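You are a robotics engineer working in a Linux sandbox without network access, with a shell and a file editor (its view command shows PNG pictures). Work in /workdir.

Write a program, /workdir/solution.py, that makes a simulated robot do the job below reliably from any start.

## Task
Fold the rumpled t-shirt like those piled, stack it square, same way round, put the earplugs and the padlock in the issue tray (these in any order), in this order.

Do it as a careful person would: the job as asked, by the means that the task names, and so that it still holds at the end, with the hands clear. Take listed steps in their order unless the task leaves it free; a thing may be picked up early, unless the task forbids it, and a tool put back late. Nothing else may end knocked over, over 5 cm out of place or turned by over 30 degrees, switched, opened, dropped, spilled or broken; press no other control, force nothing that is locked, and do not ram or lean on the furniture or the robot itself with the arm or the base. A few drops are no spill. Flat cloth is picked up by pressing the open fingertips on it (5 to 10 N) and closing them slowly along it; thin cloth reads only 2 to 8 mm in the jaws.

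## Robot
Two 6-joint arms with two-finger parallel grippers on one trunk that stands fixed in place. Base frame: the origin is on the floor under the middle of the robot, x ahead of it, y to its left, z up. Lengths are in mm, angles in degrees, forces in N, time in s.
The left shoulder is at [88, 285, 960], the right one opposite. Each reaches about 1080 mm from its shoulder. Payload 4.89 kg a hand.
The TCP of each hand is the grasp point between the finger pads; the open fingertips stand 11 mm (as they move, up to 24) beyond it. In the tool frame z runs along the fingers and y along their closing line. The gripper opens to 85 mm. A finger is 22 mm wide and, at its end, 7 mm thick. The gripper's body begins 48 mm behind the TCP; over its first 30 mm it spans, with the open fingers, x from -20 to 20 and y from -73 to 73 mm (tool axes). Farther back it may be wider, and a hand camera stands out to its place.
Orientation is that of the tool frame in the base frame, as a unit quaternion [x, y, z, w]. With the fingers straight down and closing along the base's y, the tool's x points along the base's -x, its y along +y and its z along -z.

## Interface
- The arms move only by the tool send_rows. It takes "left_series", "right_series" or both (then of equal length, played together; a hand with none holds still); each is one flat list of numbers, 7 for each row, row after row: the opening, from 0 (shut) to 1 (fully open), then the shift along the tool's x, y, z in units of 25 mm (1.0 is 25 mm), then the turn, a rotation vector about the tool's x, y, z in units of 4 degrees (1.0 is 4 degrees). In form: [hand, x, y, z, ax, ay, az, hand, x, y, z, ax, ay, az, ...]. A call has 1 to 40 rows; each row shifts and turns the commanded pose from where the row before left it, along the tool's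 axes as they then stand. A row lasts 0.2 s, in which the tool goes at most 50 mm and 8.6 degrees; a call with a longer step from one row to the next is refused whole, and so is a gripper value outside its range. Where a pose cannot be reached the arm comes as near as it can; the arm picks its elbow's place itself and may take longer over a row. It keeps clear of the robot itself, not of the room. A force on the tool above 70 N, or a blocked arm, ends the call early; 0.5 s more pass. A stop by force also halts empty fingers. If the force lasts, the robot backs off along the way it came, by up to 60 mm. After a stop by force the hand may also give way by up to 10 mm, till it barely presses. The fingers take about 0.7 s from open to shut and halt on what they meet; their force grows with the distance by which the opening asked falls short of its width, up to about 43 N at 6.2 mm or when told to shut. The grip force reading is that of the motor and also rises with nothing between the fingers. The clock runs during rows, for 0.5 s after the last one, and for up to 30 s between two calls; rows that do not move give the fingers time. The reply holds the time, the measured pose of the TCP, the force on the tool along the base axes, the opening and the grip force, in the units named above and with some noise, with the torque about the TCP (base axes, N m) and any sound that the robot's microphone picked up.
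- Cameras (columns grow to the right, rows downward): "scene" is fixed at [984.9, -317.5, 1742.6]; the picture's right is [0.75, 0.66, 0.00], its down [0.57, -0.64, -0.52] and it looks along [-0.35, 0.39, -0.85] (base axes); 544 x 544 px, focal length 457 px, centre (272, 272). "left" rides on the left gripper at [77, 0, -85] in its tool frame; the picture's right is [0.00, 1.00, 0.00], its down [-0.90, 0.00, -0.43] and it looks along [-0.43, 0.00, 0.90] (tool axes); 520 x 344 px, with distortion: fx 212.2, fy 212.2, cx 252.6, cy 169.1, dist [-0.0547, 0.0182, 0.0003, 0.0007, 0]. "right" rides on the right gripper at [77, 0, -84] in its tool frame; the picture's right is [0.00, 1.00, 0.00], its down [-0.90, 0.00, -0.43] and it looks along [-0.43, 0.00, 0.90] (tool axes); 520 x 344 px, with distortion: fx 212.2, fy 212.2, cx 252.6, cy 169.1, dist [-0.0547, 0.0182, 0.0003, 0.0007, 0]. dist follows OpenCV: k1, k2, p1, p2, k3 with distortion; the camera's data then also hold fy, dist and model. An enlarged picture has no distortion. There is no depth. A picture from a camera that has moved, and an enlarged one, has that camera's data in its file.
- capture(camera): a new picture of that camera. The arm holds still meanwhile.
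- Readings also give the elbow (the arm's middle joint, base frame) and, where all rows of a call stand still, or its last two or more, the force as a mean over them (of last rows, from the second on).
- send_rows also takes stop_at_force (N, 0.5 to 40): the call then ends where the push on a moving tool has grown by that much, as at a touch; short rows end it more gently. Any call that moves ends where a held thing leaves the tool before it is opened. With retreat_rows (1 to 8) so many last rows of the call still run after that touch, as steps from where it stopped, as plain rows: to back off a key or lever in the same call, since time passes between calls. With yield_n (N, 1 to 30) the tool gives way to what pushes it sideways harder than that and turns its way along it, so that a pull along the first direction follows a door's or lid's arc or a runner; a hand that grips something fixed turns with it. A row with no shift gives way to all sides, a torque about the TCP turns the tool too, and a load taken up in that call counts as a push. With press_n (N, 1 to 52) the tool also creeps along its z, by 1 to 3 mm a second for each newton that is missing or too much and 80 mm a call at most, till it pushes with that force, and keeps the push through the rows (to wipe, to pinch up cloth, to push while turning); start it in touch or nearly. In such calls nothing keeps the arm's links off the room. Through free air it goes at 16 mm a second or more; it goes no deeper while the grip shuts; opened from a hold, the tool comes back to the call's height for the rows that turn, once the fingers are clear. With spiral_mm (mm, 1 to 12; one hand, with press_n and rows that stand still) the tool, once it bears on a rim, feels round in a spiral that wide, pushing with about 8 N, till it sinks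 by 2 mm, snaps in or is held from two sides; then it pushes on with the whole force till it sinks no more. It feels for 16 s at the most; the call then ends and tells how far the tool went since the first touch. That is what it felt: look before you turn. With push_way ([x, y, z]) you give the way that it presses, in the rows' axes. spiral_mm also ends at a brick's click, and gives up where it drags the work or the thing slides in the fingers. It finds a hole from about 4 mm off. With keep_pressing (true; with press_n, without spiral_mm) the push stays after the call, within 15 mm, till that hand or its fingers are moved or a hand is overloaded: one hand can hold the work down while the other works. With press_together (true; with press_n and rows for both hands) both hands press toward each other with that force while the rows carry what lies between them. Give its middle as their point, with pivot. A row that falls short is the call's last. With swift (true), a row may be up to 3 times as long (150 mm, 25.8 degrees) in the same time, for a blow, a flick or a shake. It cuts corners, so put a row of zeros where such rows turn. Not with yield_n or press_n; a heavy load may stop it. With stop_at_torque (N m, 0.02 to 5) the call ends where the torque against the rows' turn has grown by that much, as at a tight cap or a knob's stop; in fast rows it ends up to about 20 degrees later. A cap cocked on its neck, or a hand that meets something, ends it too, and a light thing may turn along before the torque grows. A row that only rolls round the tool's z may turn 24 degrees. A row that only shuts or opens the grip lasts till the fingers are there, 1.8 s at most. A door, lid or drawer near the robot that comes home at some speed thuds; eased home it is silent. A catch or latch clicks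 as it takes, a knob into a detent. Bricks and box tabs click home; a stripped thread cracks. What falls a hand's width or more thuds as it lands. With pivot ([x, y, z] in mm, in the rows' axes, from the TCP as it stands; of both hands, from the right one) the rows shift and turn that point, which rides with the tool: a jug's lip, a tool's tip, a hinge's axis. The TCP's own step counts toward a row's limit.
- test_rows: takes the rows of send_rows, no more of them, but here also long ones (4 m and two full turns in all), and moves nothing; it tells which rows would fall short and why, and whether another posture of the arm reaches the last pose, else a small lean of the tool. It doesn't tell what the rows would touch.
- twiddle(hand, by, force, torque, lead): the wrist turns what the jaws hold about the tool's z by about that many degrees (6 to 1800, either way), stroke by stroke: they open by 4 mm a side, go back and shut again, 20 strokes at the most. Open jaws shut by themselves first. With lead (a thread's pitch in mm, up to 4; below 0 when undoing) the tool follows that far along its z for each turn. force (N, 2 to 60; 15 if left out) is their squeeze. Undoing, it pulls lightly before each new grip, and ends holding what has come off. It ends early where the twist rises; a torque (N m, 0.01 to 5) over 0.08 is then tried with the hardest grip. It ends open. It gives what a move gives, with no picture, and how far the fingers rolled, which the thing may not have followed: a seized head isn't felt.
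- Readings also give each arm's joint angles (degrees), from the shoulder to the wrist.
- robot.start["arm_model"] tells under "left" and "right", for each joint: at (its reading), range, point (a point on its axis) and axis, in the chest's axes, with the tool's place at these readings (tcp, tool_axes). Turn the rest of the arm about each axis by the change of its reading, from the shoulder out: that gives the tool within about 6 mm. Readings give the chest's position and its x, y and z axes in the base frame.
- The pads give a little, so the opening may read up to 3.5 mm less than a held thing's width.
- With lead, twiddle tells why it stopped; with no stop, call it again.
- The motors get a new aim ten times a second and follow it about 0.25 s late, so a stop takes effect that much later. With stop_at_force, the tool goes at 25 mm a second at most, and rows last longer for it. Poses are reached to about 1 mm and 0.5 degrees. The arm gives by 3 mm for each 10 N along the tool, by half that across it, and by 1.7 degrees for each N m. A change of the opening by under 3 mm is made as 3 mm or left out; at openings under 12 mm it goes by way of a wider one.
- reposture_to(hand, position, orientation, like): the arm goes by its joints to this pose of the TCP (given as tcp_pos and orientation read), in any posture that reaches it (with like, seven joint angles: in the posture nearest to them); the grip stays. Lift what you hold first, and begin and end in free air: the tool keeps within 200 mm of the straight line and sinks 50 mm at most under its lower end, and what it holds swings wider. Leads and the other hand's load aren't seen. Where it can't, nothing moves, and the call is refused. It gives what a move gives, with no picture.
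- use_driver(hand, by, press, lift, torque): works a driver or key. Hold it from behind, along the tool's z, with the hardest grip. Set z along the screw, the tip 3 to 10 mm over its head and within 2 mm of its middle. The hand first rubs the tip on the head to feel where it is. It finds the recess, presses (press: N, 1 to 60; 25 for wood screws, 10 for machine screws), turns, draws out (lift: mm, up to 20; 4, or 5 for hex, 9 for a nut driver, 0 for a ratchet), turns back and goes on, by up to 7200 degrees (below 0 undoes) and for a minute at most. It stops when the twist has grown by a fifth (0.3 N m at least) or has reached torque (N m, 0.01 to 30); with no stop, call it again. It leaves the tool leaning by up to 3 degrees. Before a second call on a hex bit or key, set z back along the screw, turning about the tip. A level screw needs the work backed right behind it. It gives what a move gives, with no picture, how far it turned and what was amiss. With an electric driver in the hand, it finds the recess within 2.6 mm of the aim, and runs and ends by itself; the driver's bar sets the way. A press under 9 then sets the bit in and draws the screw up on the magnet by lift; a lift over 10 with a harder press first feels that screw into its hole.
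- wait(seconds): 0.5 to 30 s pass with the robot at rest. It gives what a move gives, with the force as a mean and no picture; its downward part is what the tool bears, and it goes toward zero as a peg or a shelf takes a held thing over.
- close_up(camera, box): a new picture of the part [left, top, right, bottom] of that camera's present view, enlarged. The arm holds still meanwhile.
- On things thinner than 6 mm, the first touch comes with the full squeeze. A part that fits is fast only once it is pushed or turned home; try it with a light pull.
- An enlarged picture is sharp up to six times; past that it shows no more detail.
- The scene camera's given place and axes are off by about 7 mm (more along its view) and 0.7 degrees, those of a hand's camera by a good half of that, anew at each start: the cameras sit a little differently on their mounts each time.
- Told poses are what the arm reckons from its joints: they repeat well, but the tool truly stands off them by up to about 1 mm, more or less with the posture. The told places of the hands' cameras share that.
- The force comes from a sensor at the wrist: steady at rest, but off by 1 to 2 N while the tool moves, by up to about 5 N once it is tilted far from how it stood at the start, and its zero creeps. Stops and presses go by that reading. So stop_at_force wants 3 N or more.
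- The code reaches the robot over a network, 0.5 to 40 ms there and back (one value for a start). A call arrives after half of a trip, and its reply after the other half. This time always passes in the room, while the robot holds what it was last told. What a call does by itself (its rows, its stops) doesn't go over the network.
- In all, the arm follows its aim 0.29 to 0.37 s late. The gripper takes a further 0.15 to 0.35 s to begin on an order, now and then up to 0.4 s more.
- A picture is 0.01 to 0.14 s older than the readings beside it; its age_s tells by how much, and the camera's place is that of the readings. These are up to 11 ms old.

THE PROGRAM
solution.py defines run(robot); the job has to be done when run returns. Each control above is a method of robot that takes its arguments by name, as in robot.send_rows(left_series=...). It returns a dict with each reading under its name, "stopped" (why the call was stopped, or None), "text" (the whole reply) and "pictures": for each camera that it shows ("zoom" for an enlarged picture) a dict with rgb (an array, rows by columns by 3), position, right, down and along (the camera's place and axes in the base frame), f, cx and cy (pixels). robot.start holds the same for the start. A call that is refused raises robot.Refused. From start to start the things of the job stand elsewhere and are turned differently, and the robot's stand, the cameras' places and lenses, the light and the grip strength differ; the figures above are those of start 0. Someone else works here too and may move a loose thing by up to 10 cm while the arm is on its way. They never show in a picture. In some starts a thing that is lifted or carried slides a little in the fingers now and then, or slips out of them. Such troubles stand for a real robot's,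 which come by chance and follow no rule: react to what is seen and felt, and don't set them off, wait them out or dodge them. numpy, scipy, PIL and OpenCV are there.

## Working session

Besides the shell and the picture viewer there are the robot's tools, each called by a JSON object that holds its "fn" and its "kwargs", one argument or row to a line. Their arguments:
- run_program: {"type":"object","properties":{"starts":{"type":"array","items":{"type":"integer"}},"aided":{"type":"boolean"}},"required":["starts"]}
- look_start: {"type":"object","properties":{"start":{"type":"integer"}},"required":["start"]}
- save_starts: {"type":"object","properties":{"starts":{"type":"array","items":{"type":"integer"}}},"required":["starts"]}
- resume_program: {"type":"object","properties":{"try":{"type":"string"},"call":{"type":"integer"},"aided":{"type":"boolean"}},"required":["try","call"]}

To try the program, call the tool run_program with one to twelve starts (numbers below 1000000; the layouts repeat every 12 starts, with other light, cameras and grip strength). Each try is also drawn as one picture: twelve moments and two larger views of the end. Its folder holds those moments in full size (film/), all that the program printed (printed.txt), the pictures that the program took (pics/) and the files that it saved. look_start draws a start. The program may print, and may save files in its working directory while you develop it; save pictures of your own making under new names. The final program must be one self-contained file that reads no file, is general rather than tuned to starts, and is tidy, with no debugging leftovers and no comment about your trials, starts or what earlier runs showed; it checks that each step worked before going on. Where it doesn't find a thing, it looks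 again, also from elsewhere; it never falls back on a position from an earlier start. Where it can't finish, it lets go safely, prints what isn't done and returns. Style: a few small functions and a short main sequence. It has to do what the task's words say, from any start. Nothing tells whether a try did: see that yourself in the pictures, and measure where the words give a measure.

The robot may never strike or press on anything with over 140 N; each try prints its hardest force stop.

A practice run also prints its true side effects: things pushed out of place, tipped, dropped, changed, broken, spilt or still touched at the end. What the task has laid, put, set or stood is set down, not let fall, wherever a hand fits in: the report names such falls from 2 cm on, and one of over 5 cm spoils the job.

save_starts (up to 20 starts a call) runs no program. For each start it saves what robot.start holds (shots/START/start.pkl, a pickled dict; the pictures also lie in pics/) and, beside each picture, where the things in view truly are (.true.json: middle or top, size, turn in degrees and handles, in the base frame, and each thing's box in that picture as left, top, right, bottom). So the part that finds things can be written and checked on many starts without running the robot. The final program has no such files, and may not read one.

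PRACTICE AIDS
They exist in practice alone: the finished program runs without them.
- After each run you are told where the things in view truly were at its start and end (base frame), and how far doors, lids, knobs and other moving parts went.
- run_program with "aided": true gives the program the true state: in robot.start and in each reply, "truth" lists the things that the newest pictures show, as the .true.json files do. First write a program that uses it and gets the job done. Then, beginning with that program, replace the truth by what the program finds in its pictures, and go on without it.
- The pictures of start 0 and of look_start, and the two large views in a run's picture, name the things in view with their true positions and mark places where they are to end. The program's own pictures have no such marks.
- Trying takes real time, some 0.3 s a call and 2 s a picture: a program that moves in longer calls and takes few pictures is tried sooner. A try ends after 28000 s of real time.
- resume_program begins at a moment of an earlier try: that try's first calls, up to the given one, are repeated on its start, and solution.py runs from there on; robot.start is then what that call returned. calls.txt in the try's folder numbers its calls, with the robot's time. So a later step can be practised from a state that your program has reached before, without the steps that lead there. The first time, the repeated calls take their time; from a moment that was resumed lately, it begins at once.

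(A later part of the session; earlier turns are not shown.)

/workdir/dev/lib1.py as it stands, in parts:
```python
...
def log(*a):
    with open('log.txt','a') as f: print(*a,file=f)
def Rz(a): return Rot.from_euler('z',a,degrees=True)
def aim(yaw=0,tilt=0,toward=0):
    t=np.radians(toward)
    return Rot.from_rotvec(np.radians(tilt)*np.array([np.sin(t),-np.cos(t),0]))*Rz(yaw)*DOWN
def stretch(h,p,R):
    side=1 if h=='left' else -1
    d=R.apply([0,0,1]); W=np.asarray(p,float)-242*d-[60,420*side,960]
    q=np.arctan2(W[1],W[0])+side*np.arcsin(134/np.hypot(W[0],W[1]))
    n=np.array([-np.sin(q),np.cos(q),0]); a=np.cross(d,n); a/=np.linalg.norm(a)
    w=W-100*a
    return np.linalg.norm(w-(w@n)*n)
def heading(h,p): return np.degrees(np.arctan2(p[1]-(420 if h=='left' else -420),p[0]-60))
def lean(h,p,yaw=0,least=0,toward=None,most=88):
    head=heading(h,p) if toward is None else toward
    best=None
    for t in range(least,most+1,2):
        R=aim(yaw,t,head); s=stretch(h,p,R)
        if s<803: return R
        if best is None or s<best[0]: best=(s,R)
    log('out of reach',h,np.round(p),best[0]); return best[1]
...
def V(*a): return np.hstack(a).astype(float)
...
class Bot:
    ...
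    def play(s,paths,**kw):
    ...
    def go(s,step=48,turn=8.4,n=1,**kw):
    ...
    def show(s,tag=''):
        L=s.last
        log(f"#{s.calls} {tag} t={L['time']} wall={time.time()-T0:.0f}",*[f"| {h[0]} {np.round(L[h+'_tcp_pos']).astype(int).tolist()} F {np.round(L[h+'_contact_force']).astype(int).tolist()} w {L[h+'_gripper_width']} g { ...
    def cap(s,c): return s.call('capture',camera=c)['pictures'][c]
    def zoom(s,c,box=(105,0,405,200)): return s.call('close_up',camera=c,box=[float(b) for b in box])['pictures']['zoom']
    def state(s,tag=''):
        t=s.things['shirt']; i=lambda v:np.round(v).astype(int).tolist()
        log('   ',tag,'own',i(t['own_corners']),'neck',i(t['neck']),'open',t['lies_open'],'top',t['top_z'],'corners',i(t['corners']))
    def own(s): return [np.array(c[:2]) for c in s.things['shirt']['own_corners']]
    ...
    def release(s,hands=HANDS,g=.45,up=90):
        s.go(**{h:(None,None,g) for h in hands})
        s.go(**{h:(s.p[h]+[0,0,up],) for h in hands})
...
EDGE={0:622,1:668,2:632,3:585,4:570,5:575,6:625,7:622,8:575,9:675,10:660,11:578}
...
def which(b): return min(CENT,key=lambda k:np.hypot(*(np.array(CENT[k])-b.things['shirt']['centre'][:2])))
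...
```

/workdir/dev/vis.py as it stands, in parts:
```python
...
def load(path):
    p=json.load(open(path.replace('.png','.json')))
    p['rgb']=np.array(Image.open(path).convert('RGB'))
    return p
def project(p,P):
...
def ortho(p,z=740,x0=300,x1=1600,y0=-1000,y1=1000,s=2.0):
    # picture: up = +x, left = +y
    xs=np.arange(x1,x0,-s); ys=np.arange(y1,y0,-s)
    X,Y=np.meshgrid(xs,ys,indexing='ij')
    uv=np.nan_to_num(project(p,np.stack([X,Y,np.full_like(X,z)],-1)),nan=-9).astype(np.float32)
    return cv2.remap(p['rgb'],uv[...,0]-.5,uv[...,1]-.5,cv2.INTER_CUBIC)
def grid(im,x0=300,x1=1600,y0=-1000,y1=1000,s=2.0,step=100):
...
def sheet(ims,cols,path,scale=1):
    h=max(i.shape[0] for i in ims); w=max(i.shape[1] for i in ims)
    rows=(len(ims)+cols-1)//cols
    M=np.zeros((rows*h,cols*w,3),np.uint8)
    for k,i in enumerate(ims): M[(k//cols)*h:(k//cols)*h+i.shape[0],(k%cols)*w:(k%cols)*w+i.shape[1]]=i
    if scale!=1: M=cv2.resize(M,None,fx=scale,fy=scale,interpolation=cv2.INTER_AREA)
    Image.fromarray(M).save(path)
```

View /workdir/pics/t.png

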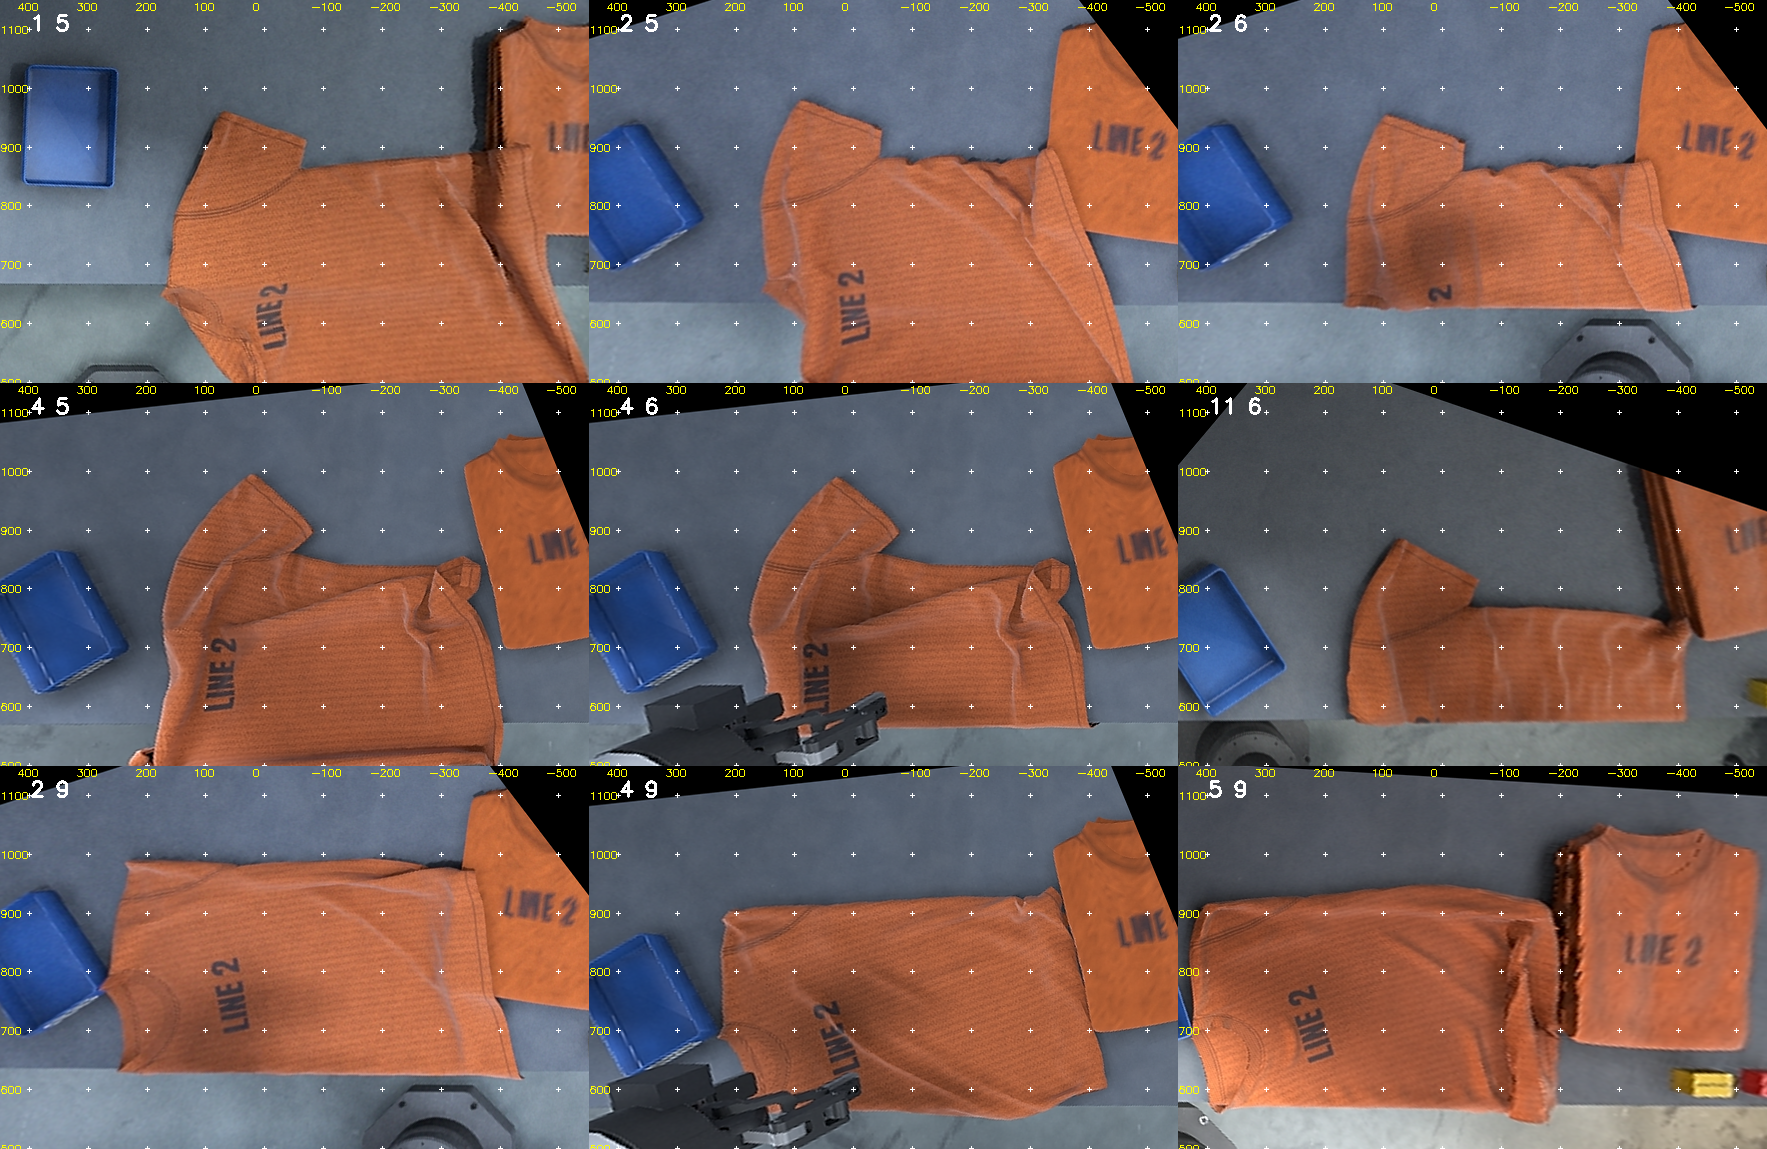

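```bash
cd /workdir; python3 - <<'E'
import sys,glob,re,json; sys.path.insert(0,'dev')
from vis import *
ims=[]
for k in range(12):
    L=open(f'runs/005_start{k}/log.txt').read().split('\n')
    i=[j for j,l in enumerate(L) if ' lifted ' in l][0]
    own=json.loads(re.search(r'own (\[\[.*?\]\])',L[i+1]).group(1))
    t=[t for t in json.load(open(f'shots/{k}/pics/000_scene.true.json'))['things'] if 'rump' in t['name']][0]
    H0=np.array(t['own_corners'][0]); H=np.array(own[0]); print(k,H-H0)
    a=(H0[0]-120,H0[0]+180,H0[1]-200,H0[1]+160,1.0)
    for cam,j in (('left',1),('scene',2)):
        f=sorted(glob.glob(f'runs/005_start{k}/pics/*_{cam}.png'))[j]
        if cam=='left': f=sorted(glob.glob(f'runs/005_start{k}/pics/*_zoom.png'))[0]
        im=np.ascontiguousarray(ortho(load(f),743,*a)); P=H0 if cam=='left' else H
        cv2.circle(im,(int(a[3]-P[1]),int(a[1]-P[0])),4,(0,255,0),1); cv2.putText(im,f'{k}',(5,20),0,.7,(255,255,255),2); ims.append(im)
sheet(ims,6,'pics/t.png',.8)
E
```

```text
0 [-23.   8.  -1.]
1 [-23.  11.  -1.]
2 [-1.  1.  0.]
3 [-24.  12.  -1.]
4 [-23.   5.  -1.]
5 [-24.   7.  -1.]
6 [-23.   9.  -1.]
7 [-22.   4.  -1.]
8 [-25.   8.  -1.]
9 [0. 0. 0.]
10 [-25.   7.  -1.]
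11 [-22.   3.  -1.]
```

View /workdir/pics/t.png

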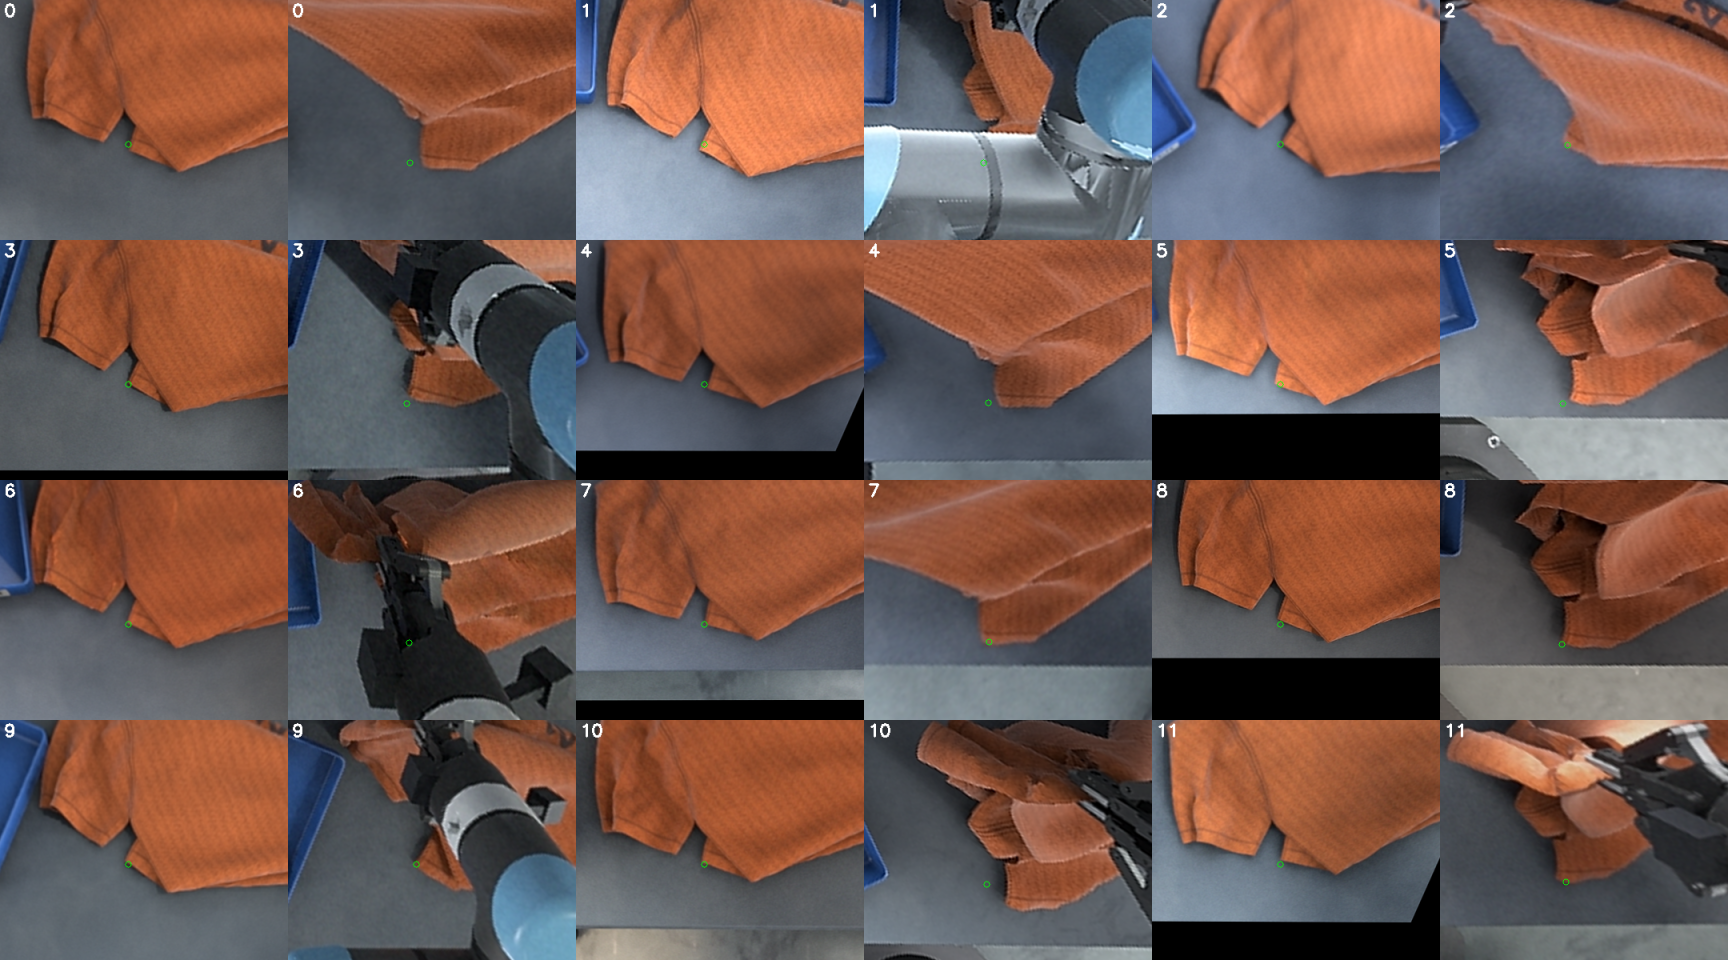

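```bash
cd /workdir; python3 - <<'E'
import sys,glob,re,json; sys.path.insert(0,'dev')
from vis import *
ims=[]
a=(400,1350,-900,950,4.2)
for k in (0,1,3,6,9,10):
    for cam in ('left','right'):
        f=sorted(glob.glob(f'runs/005_start{k}/pics/*_{cam}.png'))[1]
        im=grid(ortho(load(f),740,*a),*a,step=200); cv2.putText(im,f'{k}',(35,30),0,.7,(255,255,255),2); ims.append(im)
sheet(ims,4,'pics/t.png')
ims=[load(sorted(glob.glob(f'runs/005_start{k}/pics/*_{cam}.png'))[1])['rgb'] for k,cam in ((9,'left'),(9,'right'),(3,'right'))]
sheet(ims,3,'pics/t2.png')
E
cat runs/005_start9/pics/003_left.json
```

```text
{"position": [607.8, 250.9, 1306.8], "right": [0.0003, 1.0, 0.0007], "down": [0.7932, -0.0006, 0.609], "along": [0.609, 0.0003, -0.7932], "f": 212.2, "cx": 252.6, "cy": 169.1, "fy": 212.2, "dist": [-0.0547, 0.0182, 0.0003, 0.0007, 0], "model": "radial", "age_s": 0.047}
```

View /workdir/pics/t.png

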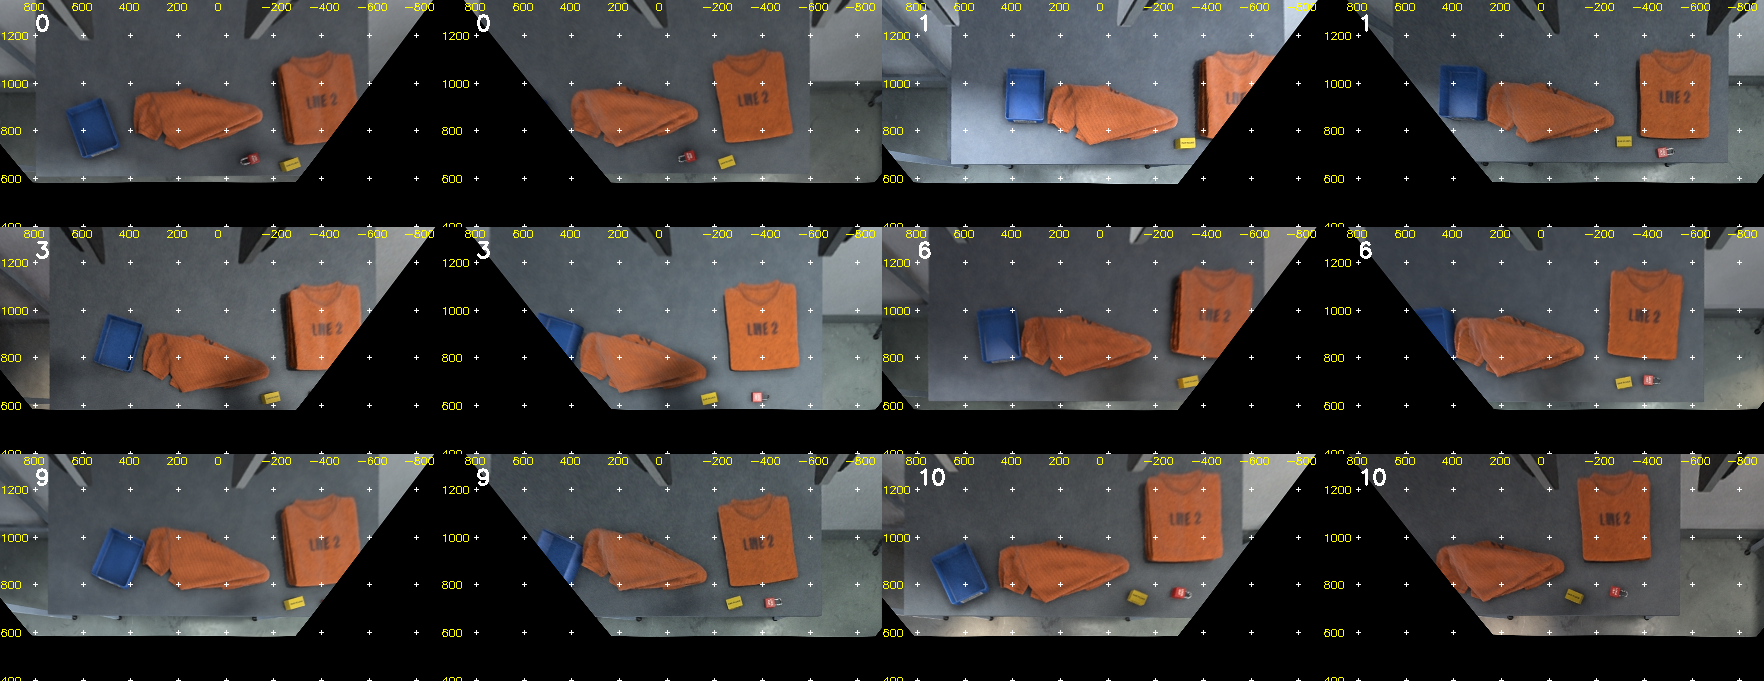

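View /workdir/pics/t2.png

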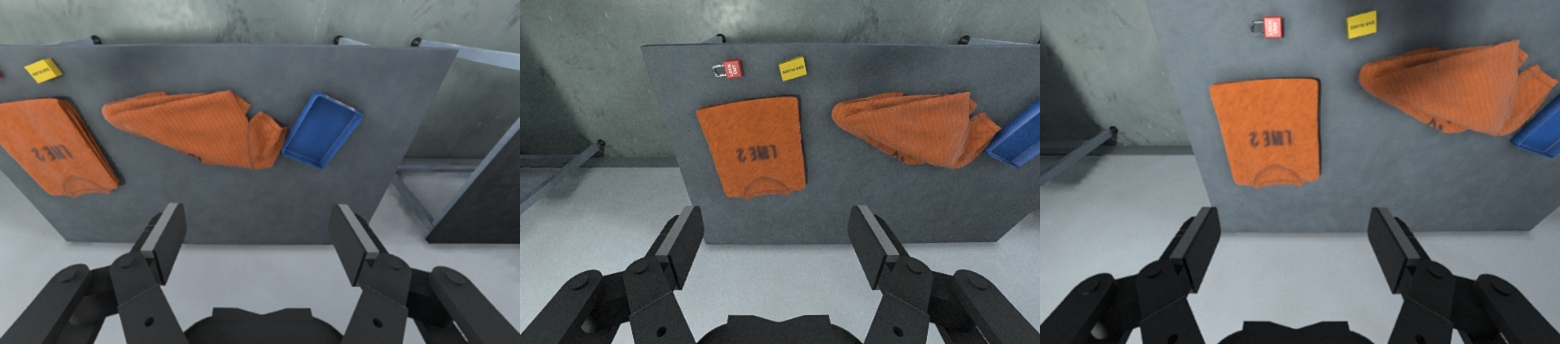

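```bash
cd /workdir; python3 - <<'E'
import sys; sys.path.insert(0,'dev')
from lib1 import *
for z in (770,800,900,1000,1100,1150,1200,1270,1340):
    row=[]
    for t in (0,20,30,45,60,75,90,100):
        r=1300
        while r>500 and stretch('left',[60+r,420,z],aim(0,t,heading('left',[60+r,420])))>810: r-=3
        row.append(r)
    print(z,row)
E
grep -h "'pile'" runs/005_start*/log.txt | grep -o "'pile': ([^)]*)" ; grep -H "\->" runs/005_start*/log.txt; grep -h "push t" runs/005_start*/log.txt
```

```text
770 [916, 994, 1027, 1057, 1063, 1048, 1009, 970]
800 [913, 994, 1027, 1060, 1069, 1057, 1018, 985]
900 [898, 985, 1021, 1060, 1078, 1075, 1045, 1015]
1000 [868, 961, 1003, 1048, 1075, 1078, 1060, 1033]
1100 [823, 925, 970, 1024, 1060, 1072, 1060, 1039]
1150 [796, 901, 949, 1009, 1048, 1063, 1057, 1039]
1200 [760, 871, 922, 988, 1033, 1054, 1048, 1033]
1270 [703, 823, 877, 949, 1003, 1030, 1033, 1024]
1340 [631, 760, 823, 904, 967, 1003, 1012, 1006]
'pile': ([944.0, -511.0, 769.0], -90.0)
'pile': ([916.0, -507.0, 769.0], -77.0)
'pile': ([925.0, -392.0, 769.0], -86.0)
'pile': ([897.0, -508.0, 769.0], -79.0)
'pile': ([860.0, -294.0, 769.0], -92.0)
runs/005_start0/log.txt:[934.0, -356.0, 769.0] -> [941.0, -329.0, 769.0]
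runs/005_start10/log.txt:[1067.0, -276.0, 769.0] -> [1067.0, -276.0, 769.0]
runs/005_start11/log.txt:[916.0, -507.0, 769.0] -> [923.0, -474.0, 769.0]
runs/005_start2/log.txt:[931.0, -486.0, 769.0] -> [934.0, -473.0, 769.0]
runs/005_start3/log.txt:[925.0, -392.0, 769.0] -> [930.0, -372.0, 769.0]
runs/005_start4/log.txt:[897.0, -508.0, 769.0] -> [903.0, -479.0, 769.0]
runs/005_start5/log.txt:[860.0, -294.0, 769.0] -> [864.0, -280.0, 769.0]
runs/005_start6/log.txt:[975.0, -398.0, 769.0] -> [978.0, -385.0, 769.0]
runs/005_start9/log.txt:[976.0, -377.0, 769.0] -> [983.0, -350.0, 769.0]
#78 push t=150.1 wall=1332 | l [697, 143, 1239] F [0, 0, 1] w 84.8 g 0.0 | r [876, -491, 772] F [-1, -3, 3] w 0.0 g 35.1
#87 push t=145.7 wall=1238 | l [700, 225, 1240] F [0, 0, 0] w 85.3 g 0.1 | r [989, -425, 832] F [0, 0, 0] w 0.0 g 20.9
#86 push t=171.7 wall=1359 | l [700, 63, 1240] F [1, 1, 0] w 85.3 g 0.2 | r [859, -642, 772] F [-1, -3, 1] w 0.0 g 30.6
#86 push t=189.7 wall=1673 | l [701, 30, 1239] F [0, 0, 0] w 84.8 g 0.0 | r [870, -621, 774] F [0, -4, 5] w 0.0 g 33.0
#78 push t=155.6 wall=1448 | l [699, 109, 1239] F [0, 0, 1] w 85.2 g 0.0 | r [865, -528, 773] F [0, -3, 2] w 0.0 g 20.2
#86 push t=154.4 wall=1402 | l [699, -8, 1237] F [-1, 0, 0] w 85.2 g 0.0 | r [838, -645, 773] F [0, -2, 1] w 0.0 g 33.0
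#86 push t=177.5 wall=1683 | l [698, 206, 1240] F [0, -1, 0] w 85.1 g 0.0 | r [800, -430, 773] F [-1, -2, 3] w 0.0 g 32.8
#78 push t=146.8 wall=1385 | l [698, 100, 1241] F [0, 0, 0] w 84.7 g 0.0 | r [916, -534, 774] F [0, -3, 5] w 0.0 g 19.8
#78 push t=148.9 wall=1220 | l [699, 124, 1239] F [0, 1, 1] w 84.8 g 0.0 | r [915, -512, 773] F [-1, -3, 4] w 0.0 g 26.6
```

```bash
cd /workdir; ls runs/005_start5/pics | tail -8; python3 - <<'E'
import sys,glob,re,json; sys.path.insert(0,'dev')
from vis import *
ims=[]
for k in (4,5,11):
    fs=sorted(glob.glob(f'runs/005_start{k}/pics/*_scene.png'))
    for f in (fs[1],fs[-1]):
        p=load(f); c={4:(897,-508),5:(860,-294),11:(916,-507)}[k]
        u,v=project(p,[*c,770]).astype(int)
        im=cv2.copyMakeBorder(p['rgb'],130,130,130,130,0)[v:v+260,u:u+260]
        ims.append(cv2.resize(im,None,fx=2,fy=2,interpolation=cv2.INTER_CUBIC))
sheet([ims[i] for i in (0,2,4,1,3,5)],3,'pics/t.png')
E
```

```text
102_right.json
102_right.png
108_scene.json
108_scene.png
109_left.json
109_left.png
110_right.json
110_right.png
```

View /workdir/pics/t.png

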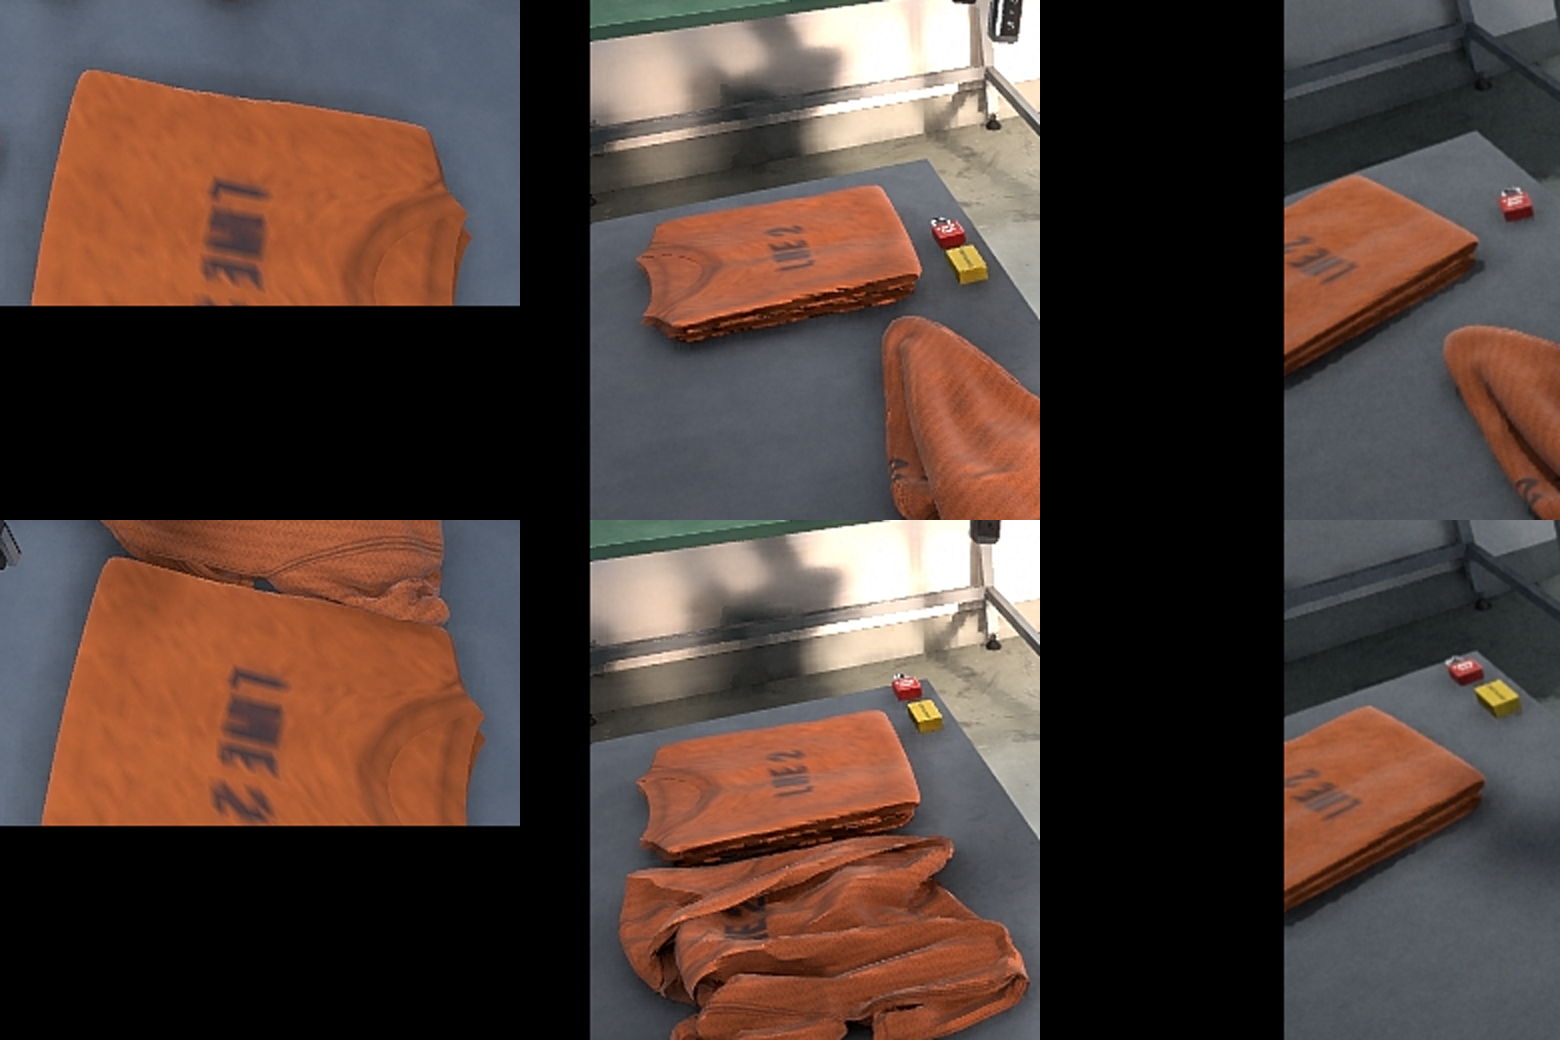

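```bash
cd /workdir; cat > dev/e3.py <<'E'
def main(b):
    k=which(b); xe=EDGE[k]
    def look(y=-330):
        b.go(left=([690,330,1255],aim(0,5),1),right=([690,y,1255],aim(0,5),1))
        b.cap('scene'); b.cap('left'); b.cap('right'); b.zoom('right',(140,30,370,200))
        log({n:(t['centre'],t.get('yaw')) for n,t in b.things.items() if 'pile' in n})
    look()
    for n in ('earplugs','padlock'):
        c=np.array(b.things[n]['centre'][:2])
        b.go(right=(V(c+[35,0],920),aim(0),1)); b.cap('right'); b.zoom('right',(170,40,335,150))
    t=b.things['pile']; c=np.array(t['centre'][:2]); psi=t['yaw']+90
    P=lambda u,v: c+Rz(psi).apply([u,v,0])[:2]
    var={0:'top10',1:'corner',2:'top25',3:'top10',4:'cornerR',5:'top25',6:'squeeze',7:'corner',8:'top4',9:'top10',10:'squeeze',11:'cornerR'}[k]
    log('layout',k,var)
    if var.startswith('top'):
        q=P(-60,0); R=lean('right',V(q,790),heading('right',q))
        b.go(right=[(V(q,880),R,1),(V(q,808),)]); b.go(right=(V(q,770),),step=5,stop_at_force=4); b.show('touch')
        p=b.p['right']
        b.play({'right':[(p+[-6*i,3*i,0],R,1) for i in range(13)]},press_n=float(var[3:])); b.show('dragged')
        b.go(right=(b.p['right']+[0,0,100],))
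    elif var.startswith('corner'):
        s=-1 if var=='cornerR' else 1
        q=P(-186+30,s*(140-30)); R=aim(psi-s*45)
        b.go(right=[(V(q,880),R,1),(V(q,800),)]); b.go(right=(V(q,764),),step=5,stop_at_force=6); b.show('down'); b.cap('right')
        b.play({'right':[(b.p['right'],R,g) for g in (.9,.8,.7,.6)]}); b.show('shut'); b.cap('right')
        b.go(right=(b.p['right']+[-72,36,0],),step=8); b.show('dragged'); b.cap('right')
        b.release(['right'],1)
    else:
        A,B=P(-130,185),P(-130,-185)
        RA=lean('left',V(P(-130,130),765),heading('left',A)+180); RB=lean('right',V(B,770),psi+90)
        za=748-24*RA.apply([0,0,1])[2]
        b.go(left=[(V(A,880),RA,0),(V(A,za),)],right=[(V(B,880),RB,0),(V(B,772),)]); b.show('down')
        b.go(right=(V(P(-130,-150),772),),step=8)
        b.go(left=(V(P(-130,120),za),),step=4,stop_at_force=8); b.show('squeezed'); b.cap('scene')
        b.go(left=(b.p['left']+[-72,36,0],),right=(b.p['right']+[-72,36,0],),step=8); b.show('dragged')
        b.go(left=[(b.p['left']+[0,25,0],),(b.p['left']+[0,25,120],)],right=[(b.p['right']+[0,-25,0],),(b.p['right']+[0,-25,120],)])
    look()
E
cat dev/lib1.py dev/e3.py > solution.py
```

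```text
(no output)
```

{"fn": "run_program", "kwargs": {
  "starts": [0,1,2,3,4,5,6,7,8,9,10,11],
  "aided": true
}}

```text
start 0: the program ran to its end; ended at 18 s after 20 calls; force stops 0; side effects: shirt pile was pushed out of place; picture: runs/006_start0/film.png
truly, at the start (base frame, mm): rumpled orange t-shirt middle [859.0, 139.0, 759.0], its own corners (two of the hem, then the upper outer ends) [[758.0, 264.0, 743.0], [861.0, 79.0, 755.0], [821.0, 199.0, 741.0], [827.0, 369.0, 741.0]], the middle of its top edge [894.0, 227.0, 742.0], 26% lying open; earplugs middle [666.0, -253.0, 751.0], turned -71.0 degrees; issue tray top [812.0, 546.0, 744.0], turned -70.0 degrees; padlock middle [685.0, -85.0, 750.0], turned 17.0 degrees; issue tray middle [812.0, 546.0, 757.0], turned -70.0 degrees
truly, at the end (base frame, mm): rumpled orange t-shirt middle [859.0, 139.0, 759.0], its own corners (two of the hem, then the upper outer ends) [[758.0, 264.0, 743.0], [861.0, 79.0, 755.0], [821.0, 199.0, 741.0], [827.0, 369.0, 741.0]], the middle of its top edge [894.0, 227.0, 742.0], 26% lying open; earplugs middle [653.0, -248.0, 751.0], turned -78.0 degrees; issue tray top [812.0, 546.0, 744.0], turned -70.0 degrees; padlock middle [685.0, -85.0, 750.0], turned 17.0 degrees

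start 1: the program ran to its end; ended at 24 s after 25 calls; force stops 0; side effects: shirt pile was pushed out of place; picture: runs/006_start1/film.png
truly, at the start (base frame, mm): rumpled orange t-shirt middle [867.0, 0.0, 759.0], its own corners (two of the hem, then the upper outer ends) [[783.0, 136.0, 743.0], [863.0, -60.0, 755.0], [837.0, 64.0, 741.0], [865.0, 232.0, 741.0]], the middle of its top edge [913.0, 83.0, 742.0], 25% lying open; earplugs middle [752.0, -313.0, 751.0], turned -88.0 degrees; issue tray top [941.0, 336.0, 744.0], turned -92.0 degrees; padlock middle [712.0, -486.0, 750.0], turned -170.0 degrees; folded orange t-shirt middle [944.0, -511.0, 769.0], turned -90.0 degrees
truly, at the end (base frame, mm): rumpled orange t-shirt middle [867.0, 0.0, 759.0], its own corners (two of the hem, then the upper outer ends) [[783.0, 136.0, 743.0], [863.0, -60.0, 755.0], [837.0, 64.0, 741.0], [865.0, 232.0, 741.0]], the middle of its top edge [913.0, 83.0, 742.0], 25% lying open; earplugs middle [750.0, -308.0, 751.0], turned -92.0 degrees; issue tray top [941.0, 336.0, 744.0], turned -92.0 degrees; padlock middle [676.0, -469.0, 750.0], turned -179.0 degrees

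start 2: the program ran to its end; ended at 18 s after 20 calls; force stops 0; side effects: shirt pile was pushed out of place; picture: runs/006_start2/film.png
truly, at the start (base frame, mm): rumpled orange t-shirt middle [821.0, 0.0, 759.0], its own corners (two of the hem, then the upper outer ends) [[756.0, 146.0, 743.0], [808.0, -59.0, 755.0], [800.0, 68.0, 741.0], [850.0, 230.0, 741.0]], the middle of its top edge [877.0, 75.0, 742.0], 26% lying open; earplugs middle [664.0, -359.0, 751.0], turned -95.0 degrees; issue tray top [810.0, 367.0, 744.0], turned -57.0 degrees; padlock middle [679.0, -541.0, 750.0], turned -178.0 degrees
truly, at the end (base frame, mm): rumpled orange t-shirt middle [821.0, 0.0, 759.0], its own corners (two of the hem, then the upper outer ends) [[756.0, 146.0, 743.0], [808.0, -59.0, 755.0], [800.0, 68.0, 741.0], [850.0, 230.0, 741.0]], the middle of its top edge [877.0, 75.0, 742.0], 26% lying open; earplugs middle [664.0, -359.0, 751.0], turned -95.0 degrees; issue tray top [810.0, 367.0, 744.0], turned -57.0 degrees; padlock middle [655.0, -533.0, 750.0], turned 173.0 degrees

start 3: the program ran to its end; ended at 19 s after 20 calls; force stops 0; side effects: shirt pile was pushed out of place; picture: runs/006_start3/film.png
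truly, at the start (base frame, mm): rumpled orange t-shirt middle [771.0, 103.0, 759.0], its own corners (two of the hem, then the upper outer ends) [[691.0, 241.0, 743.0], [764.0, 43.0, 755.0], [743.0, 168.0, 741.0], [776.0, 335.0, 741.0]], the middle of its top edge [819.0, 184.0, 742.0], 26% lying open; earplugs middle [630.0, -181.0, 751.0], turned -77.0 degrees; issue tray top [852.0, 445.0, 744.0], turned -107.0 degrees; padlock middle [636.0, -393.0, 750.0], turned -179.0 degrees; folded orange t-shirt middle [925.0, -392.0, 769.0], turned -86.0 degrees; folded orange t-shirt middle [941.0, -395.0, 749.0], turned -89.0 degrees
truly, at the end (base frame, mm): rumpled orange t-shirt middle [771.0, 103.0, 759.0], its own corners (two of the hem, then the upper outer ends) [[691.0, 241.0, 743.0], [764.0, 43.0, 755.0], [743.0, 168.0, 741.0], [776.0, 335.0, 741.0]], the middle of its top edge [819.0, 184.0, 742.0], 26% lying open; earplugs middle [630.0, -181.0, 751.0], turned -77.0 degrees; issue tray top [852.0, 445.0, 744.0], turned -107.0 degrees; padlock middle [636.0, -393.0, 750.0], turned -179.0 degrees

start 4: the program ran to its end; ended at 23 s after 25 calls; force stops 0; side effects: shirt pile was pushed out of place; picture: runs/006_start4/film.png
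truly, at the start (base frame, mm): rumpled orange t-shirt middle [777.0, -17.0, 759.0], its own corners (two of the hem, then the upper outer ends) [[667.0, 100.0, 743.0], [784.0, -77.0, 755.0], [735.0, 40.0, 741.0], [729.0, 210.0, 741.0]], the middle of its top edge [805.0, 73.0, 742.0], 26% lying open; earplugs middle [643.0, -306.0, 751.0], turned -99.0 degrees; issue tray top [751.0, 359.0, 744.0], turned -60.0 degrees; padlock middle [640.0, -533.0, 750.0], turned -169.0 degrees; issue tray middle [751.0, 359.0, 757.0], turned -60.0 degrees; folded orange t-shirt middle [897.0, -508.0, 769.0], turned -79.0 degrees
truly, at the end (base frame, mm): rumpled orange t-shirt middle [777.0, -17.0, 759.0], its own corners (two of the hem, then the upper outer ends) [[667.0, 100.0, 743.0], [784.0, -77.0, 755.0], [735.0, 40.0, 741.0], [729.0, 210.0, 741.0]], the middle of its top edge [805.0, 73.0, 742.0], 26% lying open; earplugs middle [643.0, -306.0, 751.0], turned -99.0 degrees; issue tray top [751.0, 359.0, 744.0], turned -60.0 degrees; padlock middle [637.0, -533.0, 750.0], turned -170.0 degrees

start 5: the program ran to its end; ended at 17 s after 20 calls; force stops 0; side effects: shirt pile was pushed out of place; picture: runs/006_start5/film.png
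truly, at the start (base frame, mm): rumpled orange t-shirt middle [726.0, 194.0, 759.0], its own corners (two of the hem, then the upper outer ends) [[620.0, 313.0, 743.0], [732.0, 133.0, 755.0], [686.0, 252.0, 741.0], [685.0, 422.0, 741.0]], the middle of its top edge [757.0, 283.0, 742.0], 26% lying open; earplugs middle [621.0, -187.0, 751.0], turned -90.0 degrees; issue tray top [769.0, 557.0, 744.0], turned -72.0 degrees; padlock middle [619.0, -295.0, 750.0], turned -178.0 degrees; folded orange t-shirt middle [860.0, -294.0, 769.0], turned -92.0 degrees; issue tray middle [769.0, 557.0, 757.0], turned -72.0 degrees; folded orange t-shirt middle [877.0, -305.0, 749.0], turned -95.0 degrees
truly, at the end (base frame, mm): rumpled orange t-shirt middle [726.0, 194.0, 759.0], its own corners (two of the hem, then the upper outer ends) [[620.0, 313.0, 743.0], [732.0, 133.0, 755.0], [686.0, 252.0, 741.0], [685.0, 422.0, 741.0]], the middle of its top edge [757.0, 283.0, 742.0], 26% lying open; earplugs middle [602.0, -179.0, 751.0], turned -95.0 degrees; issue tray top [769.0, 557.0, 744.0], turned -72.0 degrees; padlock middle [596.0, -285.0, 750.0], turned 180.0 degrees

start 6: the program ran to its end; ended at 24 s after 22 calls; force stops 0; side effects: none; picture: runs/006_start6/film.png
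truly, at the start (base frame, mm): rumpled orange t-shirt middle [846.0, 115.0, 759.0], its own corners (two of the hem, then the upper outer ends) [[754.0, 246.0, 743.0], [844.0, 54.0, 755.0], [812.0, 177.0, 741.0], [830.0, 346.0, 741.0]], the middle of its top edge [886.0, 200.0, 742.0], 26% lying open; earplugs middle [697.0, -318.0, 751.0], turned -79.0 degrees; issue tray top [881.0, 445.0, 744.0], turned -83.0 degrees; padlock middle [707.0, -433.0, 750.0], turned 176.0 degrees; issue tray middle [881.0, 445.0, 757.0], turned -83.0 degrees
truly, at the end (base frame, mm): rumpled orange t-shirt middle [846.0, 115.0, 759.0], its own corners (two of the hem, then the upper outer ends) [[754.0, 246.0, 743.0], [844.0, 54.0, 755.0], [812.0, 177.0, 741.0], [830.0, 346.0, 741.0]], the middle of its top edge [886.0, 200.0, 742.0], 26% lying open; earplugs middle [697.0, -318.0, 751.0], turned -79.0 degrees; issue tray top [881.0, 445.0, 744.0], turned -83.0 degrees; padlock middle [707.0, -433.0, 750.0], turned 176.0 degrees

start 7: the program ran to its end; ended at 21 s after 25 calls; force stops 0; side effects: shirt pile was pushed out of place; picture: runs/006_start7/film.png
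truly, at the start (base frame, mm): rumpled orange t-shirt middle [792.0, 136.0, 759.0], its own corners (two of the hem, then the upper outer ends) [[678.0, 249.0, 743.0], [802.0, 76.0, 755.0], [748.0, 191.0, 741.0], [736.0, 361.0, 741.0]], the middle of its top edge [817.0, 227.0, 742.0], 25% lying open; earplugs middle [675.0, -257.0, 751.0], turned 127.0 degrees; issue tray top [770.0, 555.0, 744.0], turned -90.0 degrees; padlock middle [686.0, -355.0, 750.0], turned -174.0 degrees
truly, at the end (base frame, mm): rumpled orange t-shirt middle [792.0, 136.0, 759.0], its own corners (two of the hem, then the upper outer ends) [[678.0, 249.0, 743.0], [802.0, 76.0, 755.0], [748.0, 191.0, 741.0], [736.0, 361.0, 741.0]], the middle of its top edge [817.0, 227.0, 742.0], 25% lying open; earplugs middle [635.0, -242.0, 751.0], turned 128.0 degrees; issue tray top [770.0, 555.0, 744.0], turned -90.0 degrees; padlock middle [654.0, -341.0, 750.0], turned -176.0 degrees

start 8: the program ran to its end; ended at 16 s after 20 calls; force stops 0; side effects: shirt pile was pushed out of place; picture: runs/006_start8/film.png
truly, at the start (base frame, mm): rumpled orange t-shirt middle [728.0, 80.0, 759.0], its own corners (two of the hem, then the upper outer ends) [[628.0, 205.0, 743.0], [730.0, 20.0, 755.0], [690.0, 140.0, 741.0], [698.0, 311.0, 741.0]], the middle of its top edge [763.0, 168.0, 742.0], 25% lying open; earplugs middle [663.0, -265.0, 751.0], turned -82.0 degrees; issue tray top [820.0, 431.0, 744.0], turned -93.0 degrees; padlock middle [632.0, -387.0, 750.0], turned -178.0 degrees
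truly, at the end (base frame, mm): rumpled orange t-shirt middle [728.0, 80.0, 759.0], its own corners (two of the hem, then the upper outer ends) [[628.0, 205.0, 743.0], [730.0, 20.0, 755.0], [690.0, 140.0, 741.0], [698.0, 311.0, 741.0]], the middle of its top edge [763.0, 168.0, 742.0], 25% lying open; earplugs middle [646.0, -257.0, 751.0], turned -95.0 degrees; issue tray top [820.0, 431.0, 744.0], turned -93.0 degrees; padlock middle [632.0, -387.0, 750.0], turned -178.0 degrees

start 9: the program ran to its end; ended at 18 s after 20 calls; force stops 0; side effects: shirt pile was pushed out of place; picture: runs/006_start9/film.png
truly, at the start (base frame, mm): rumpled orange t-shirt middle [886.0, 98.0, 759.0], its own corners (two of the hem, then the upper outer ends) [[816.0, 242.0, 743.0], [876.0, 39.0, 755.0], [863.0, 165.0, 741.0], [908.0, 330.0, 741.0]], the middle of its top edge [940.0, 176.0, 742.0], 25% lying open; earplugs middle [723.0, -282.0, 751.0], turned -74.0 degrees; issue tray top [895.0, 442.0, 744.0], turned -113.0 degrees; padlock middle [725.0, -446.0, 750.0], turned -173.0 degrees; issue tray middle [895.0, 442.0, 757.0], turned -113.0 degrees
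truly, at the end (base frame, mm): rumpled orange t-shirt middle [886.0, 98.0, 759.0], its own corners (two of the hem, then the upper outer ends) [[816.0, 242.0, 743.0], [876.0, 39.0, 755.0], [863.0, 165.0, 741.0], [908.0, 330.0, 741.0]], the middle of its top edge [940.0, 176.0, 742.0], 25% lying open; earplugs middle [701.0, -273.0, 751.0], turned -85.0 degrees; issue tray top [895.0, 442.0, 744.0], turned -113.0 degrees; padlock middle [722.0, -446.0, 750.0], turned -171.0 degrees

start 10: the program ran to its end; ended at 24 s after 22 calls; force stops 0; side effects: none; picture: runs/006_start10/film.png
truly, at the start (base frame, mm): rumpled orange t-shirt middle [855.0, 205.0, 759.0], its own corners (two of the hem, then the upper outer ends) [[749.0, 325.0, 743.0], [860.0, 144.0, 755.0], [815.0, 263.0, 741.0], [814.0, 433.0, 741.0]], the middle of its top edge [887.0, 294.0, 742.0], 26% lying open; earplugs middle [745.0, -109.0, 751.0], turned -113.0 degrees; issue tray top [832.0, 600.0, 744.0], turned -64.0 degrees; padlock middle [762.0, -294.0, 750.0], turned 169.0 degrees; issue tray middle [832.0, 600.0, 757.0], turned -64.0 degrees
truly, at the end (base frame, mm): rumpled orange t-shirt middle [855.0, 205.0, 759.0], its own corners (two of the hem, then the upper outer ends) [[749.0, 325.0, 743.0], [860.0, 144.0, 755.0], [815.0, 263.0, 741.0], [814.0, 433.0, 741.0]], the middle of its top edge [887.0, 294.0, 742.0], 26% lying open; earplugs middle [745.0, -109.0, 751.0], turned -113.0 degrees; issue tray top [832.0, 600.0, 744.0], turned -64.0 degrees; padlock middle [762.0, -294.0, 750.0], turned 169.0 degrees

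start 11: the program ran to its end; ended at 22 s after 25 calls; force stops 0; side effects: none; picture: runs/006_start11/film.png
truly, at the start (base frame, mm): rumpled orange t-shirt middle [774.0, -9.0, 759.0], its own corners (two of the hem, then the upper outer ends) [[655.0, 98.0, 743.0], [787.0, -68.0, 755.0], [727.0, 44.0, 741.0], [706.0, 213.0, 741.0]], the middle of its top edge [795.0, 84.0, 742.0], 26% lying open; earplugs middle [649.0, -249.0, 751.0], turned 115.0 degrees; issue tray top [721.0, 385.0, 744.0], turned -57.0 degrees; padlock middle [628.0, -511.0, 750.0], turned 164.0 degrees; folded orange t-shirt middle [916.0, -507.0, 769.0], turned -77.0 degrees; issue tray middle [721.0, 385.0, 757.0], turned -57.0 degrees
truly, at the end (base frame, mm): rumpled orange t-shirt middle [774.0, -9.0, 759.0], its own corners (two of the hem, then the upper outer ends) [[655.0, 98.0, 743.0], [787.0, -68.0, 755.0], [727.0, 44.0, 741.0], [706.0, 213.0, 741.0]], the middle of its top edge [795.0, 84.0, 742.0], 26% lying open; earplugs middle [649.0, -249.0, 751.0], turned 115.0 degrees; issue tray top [721.0, 385.0, 744.0], turned -57.0 degrees; padlock middle [628.0, -511.0, 750.0], turned 164.0 degrees
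```

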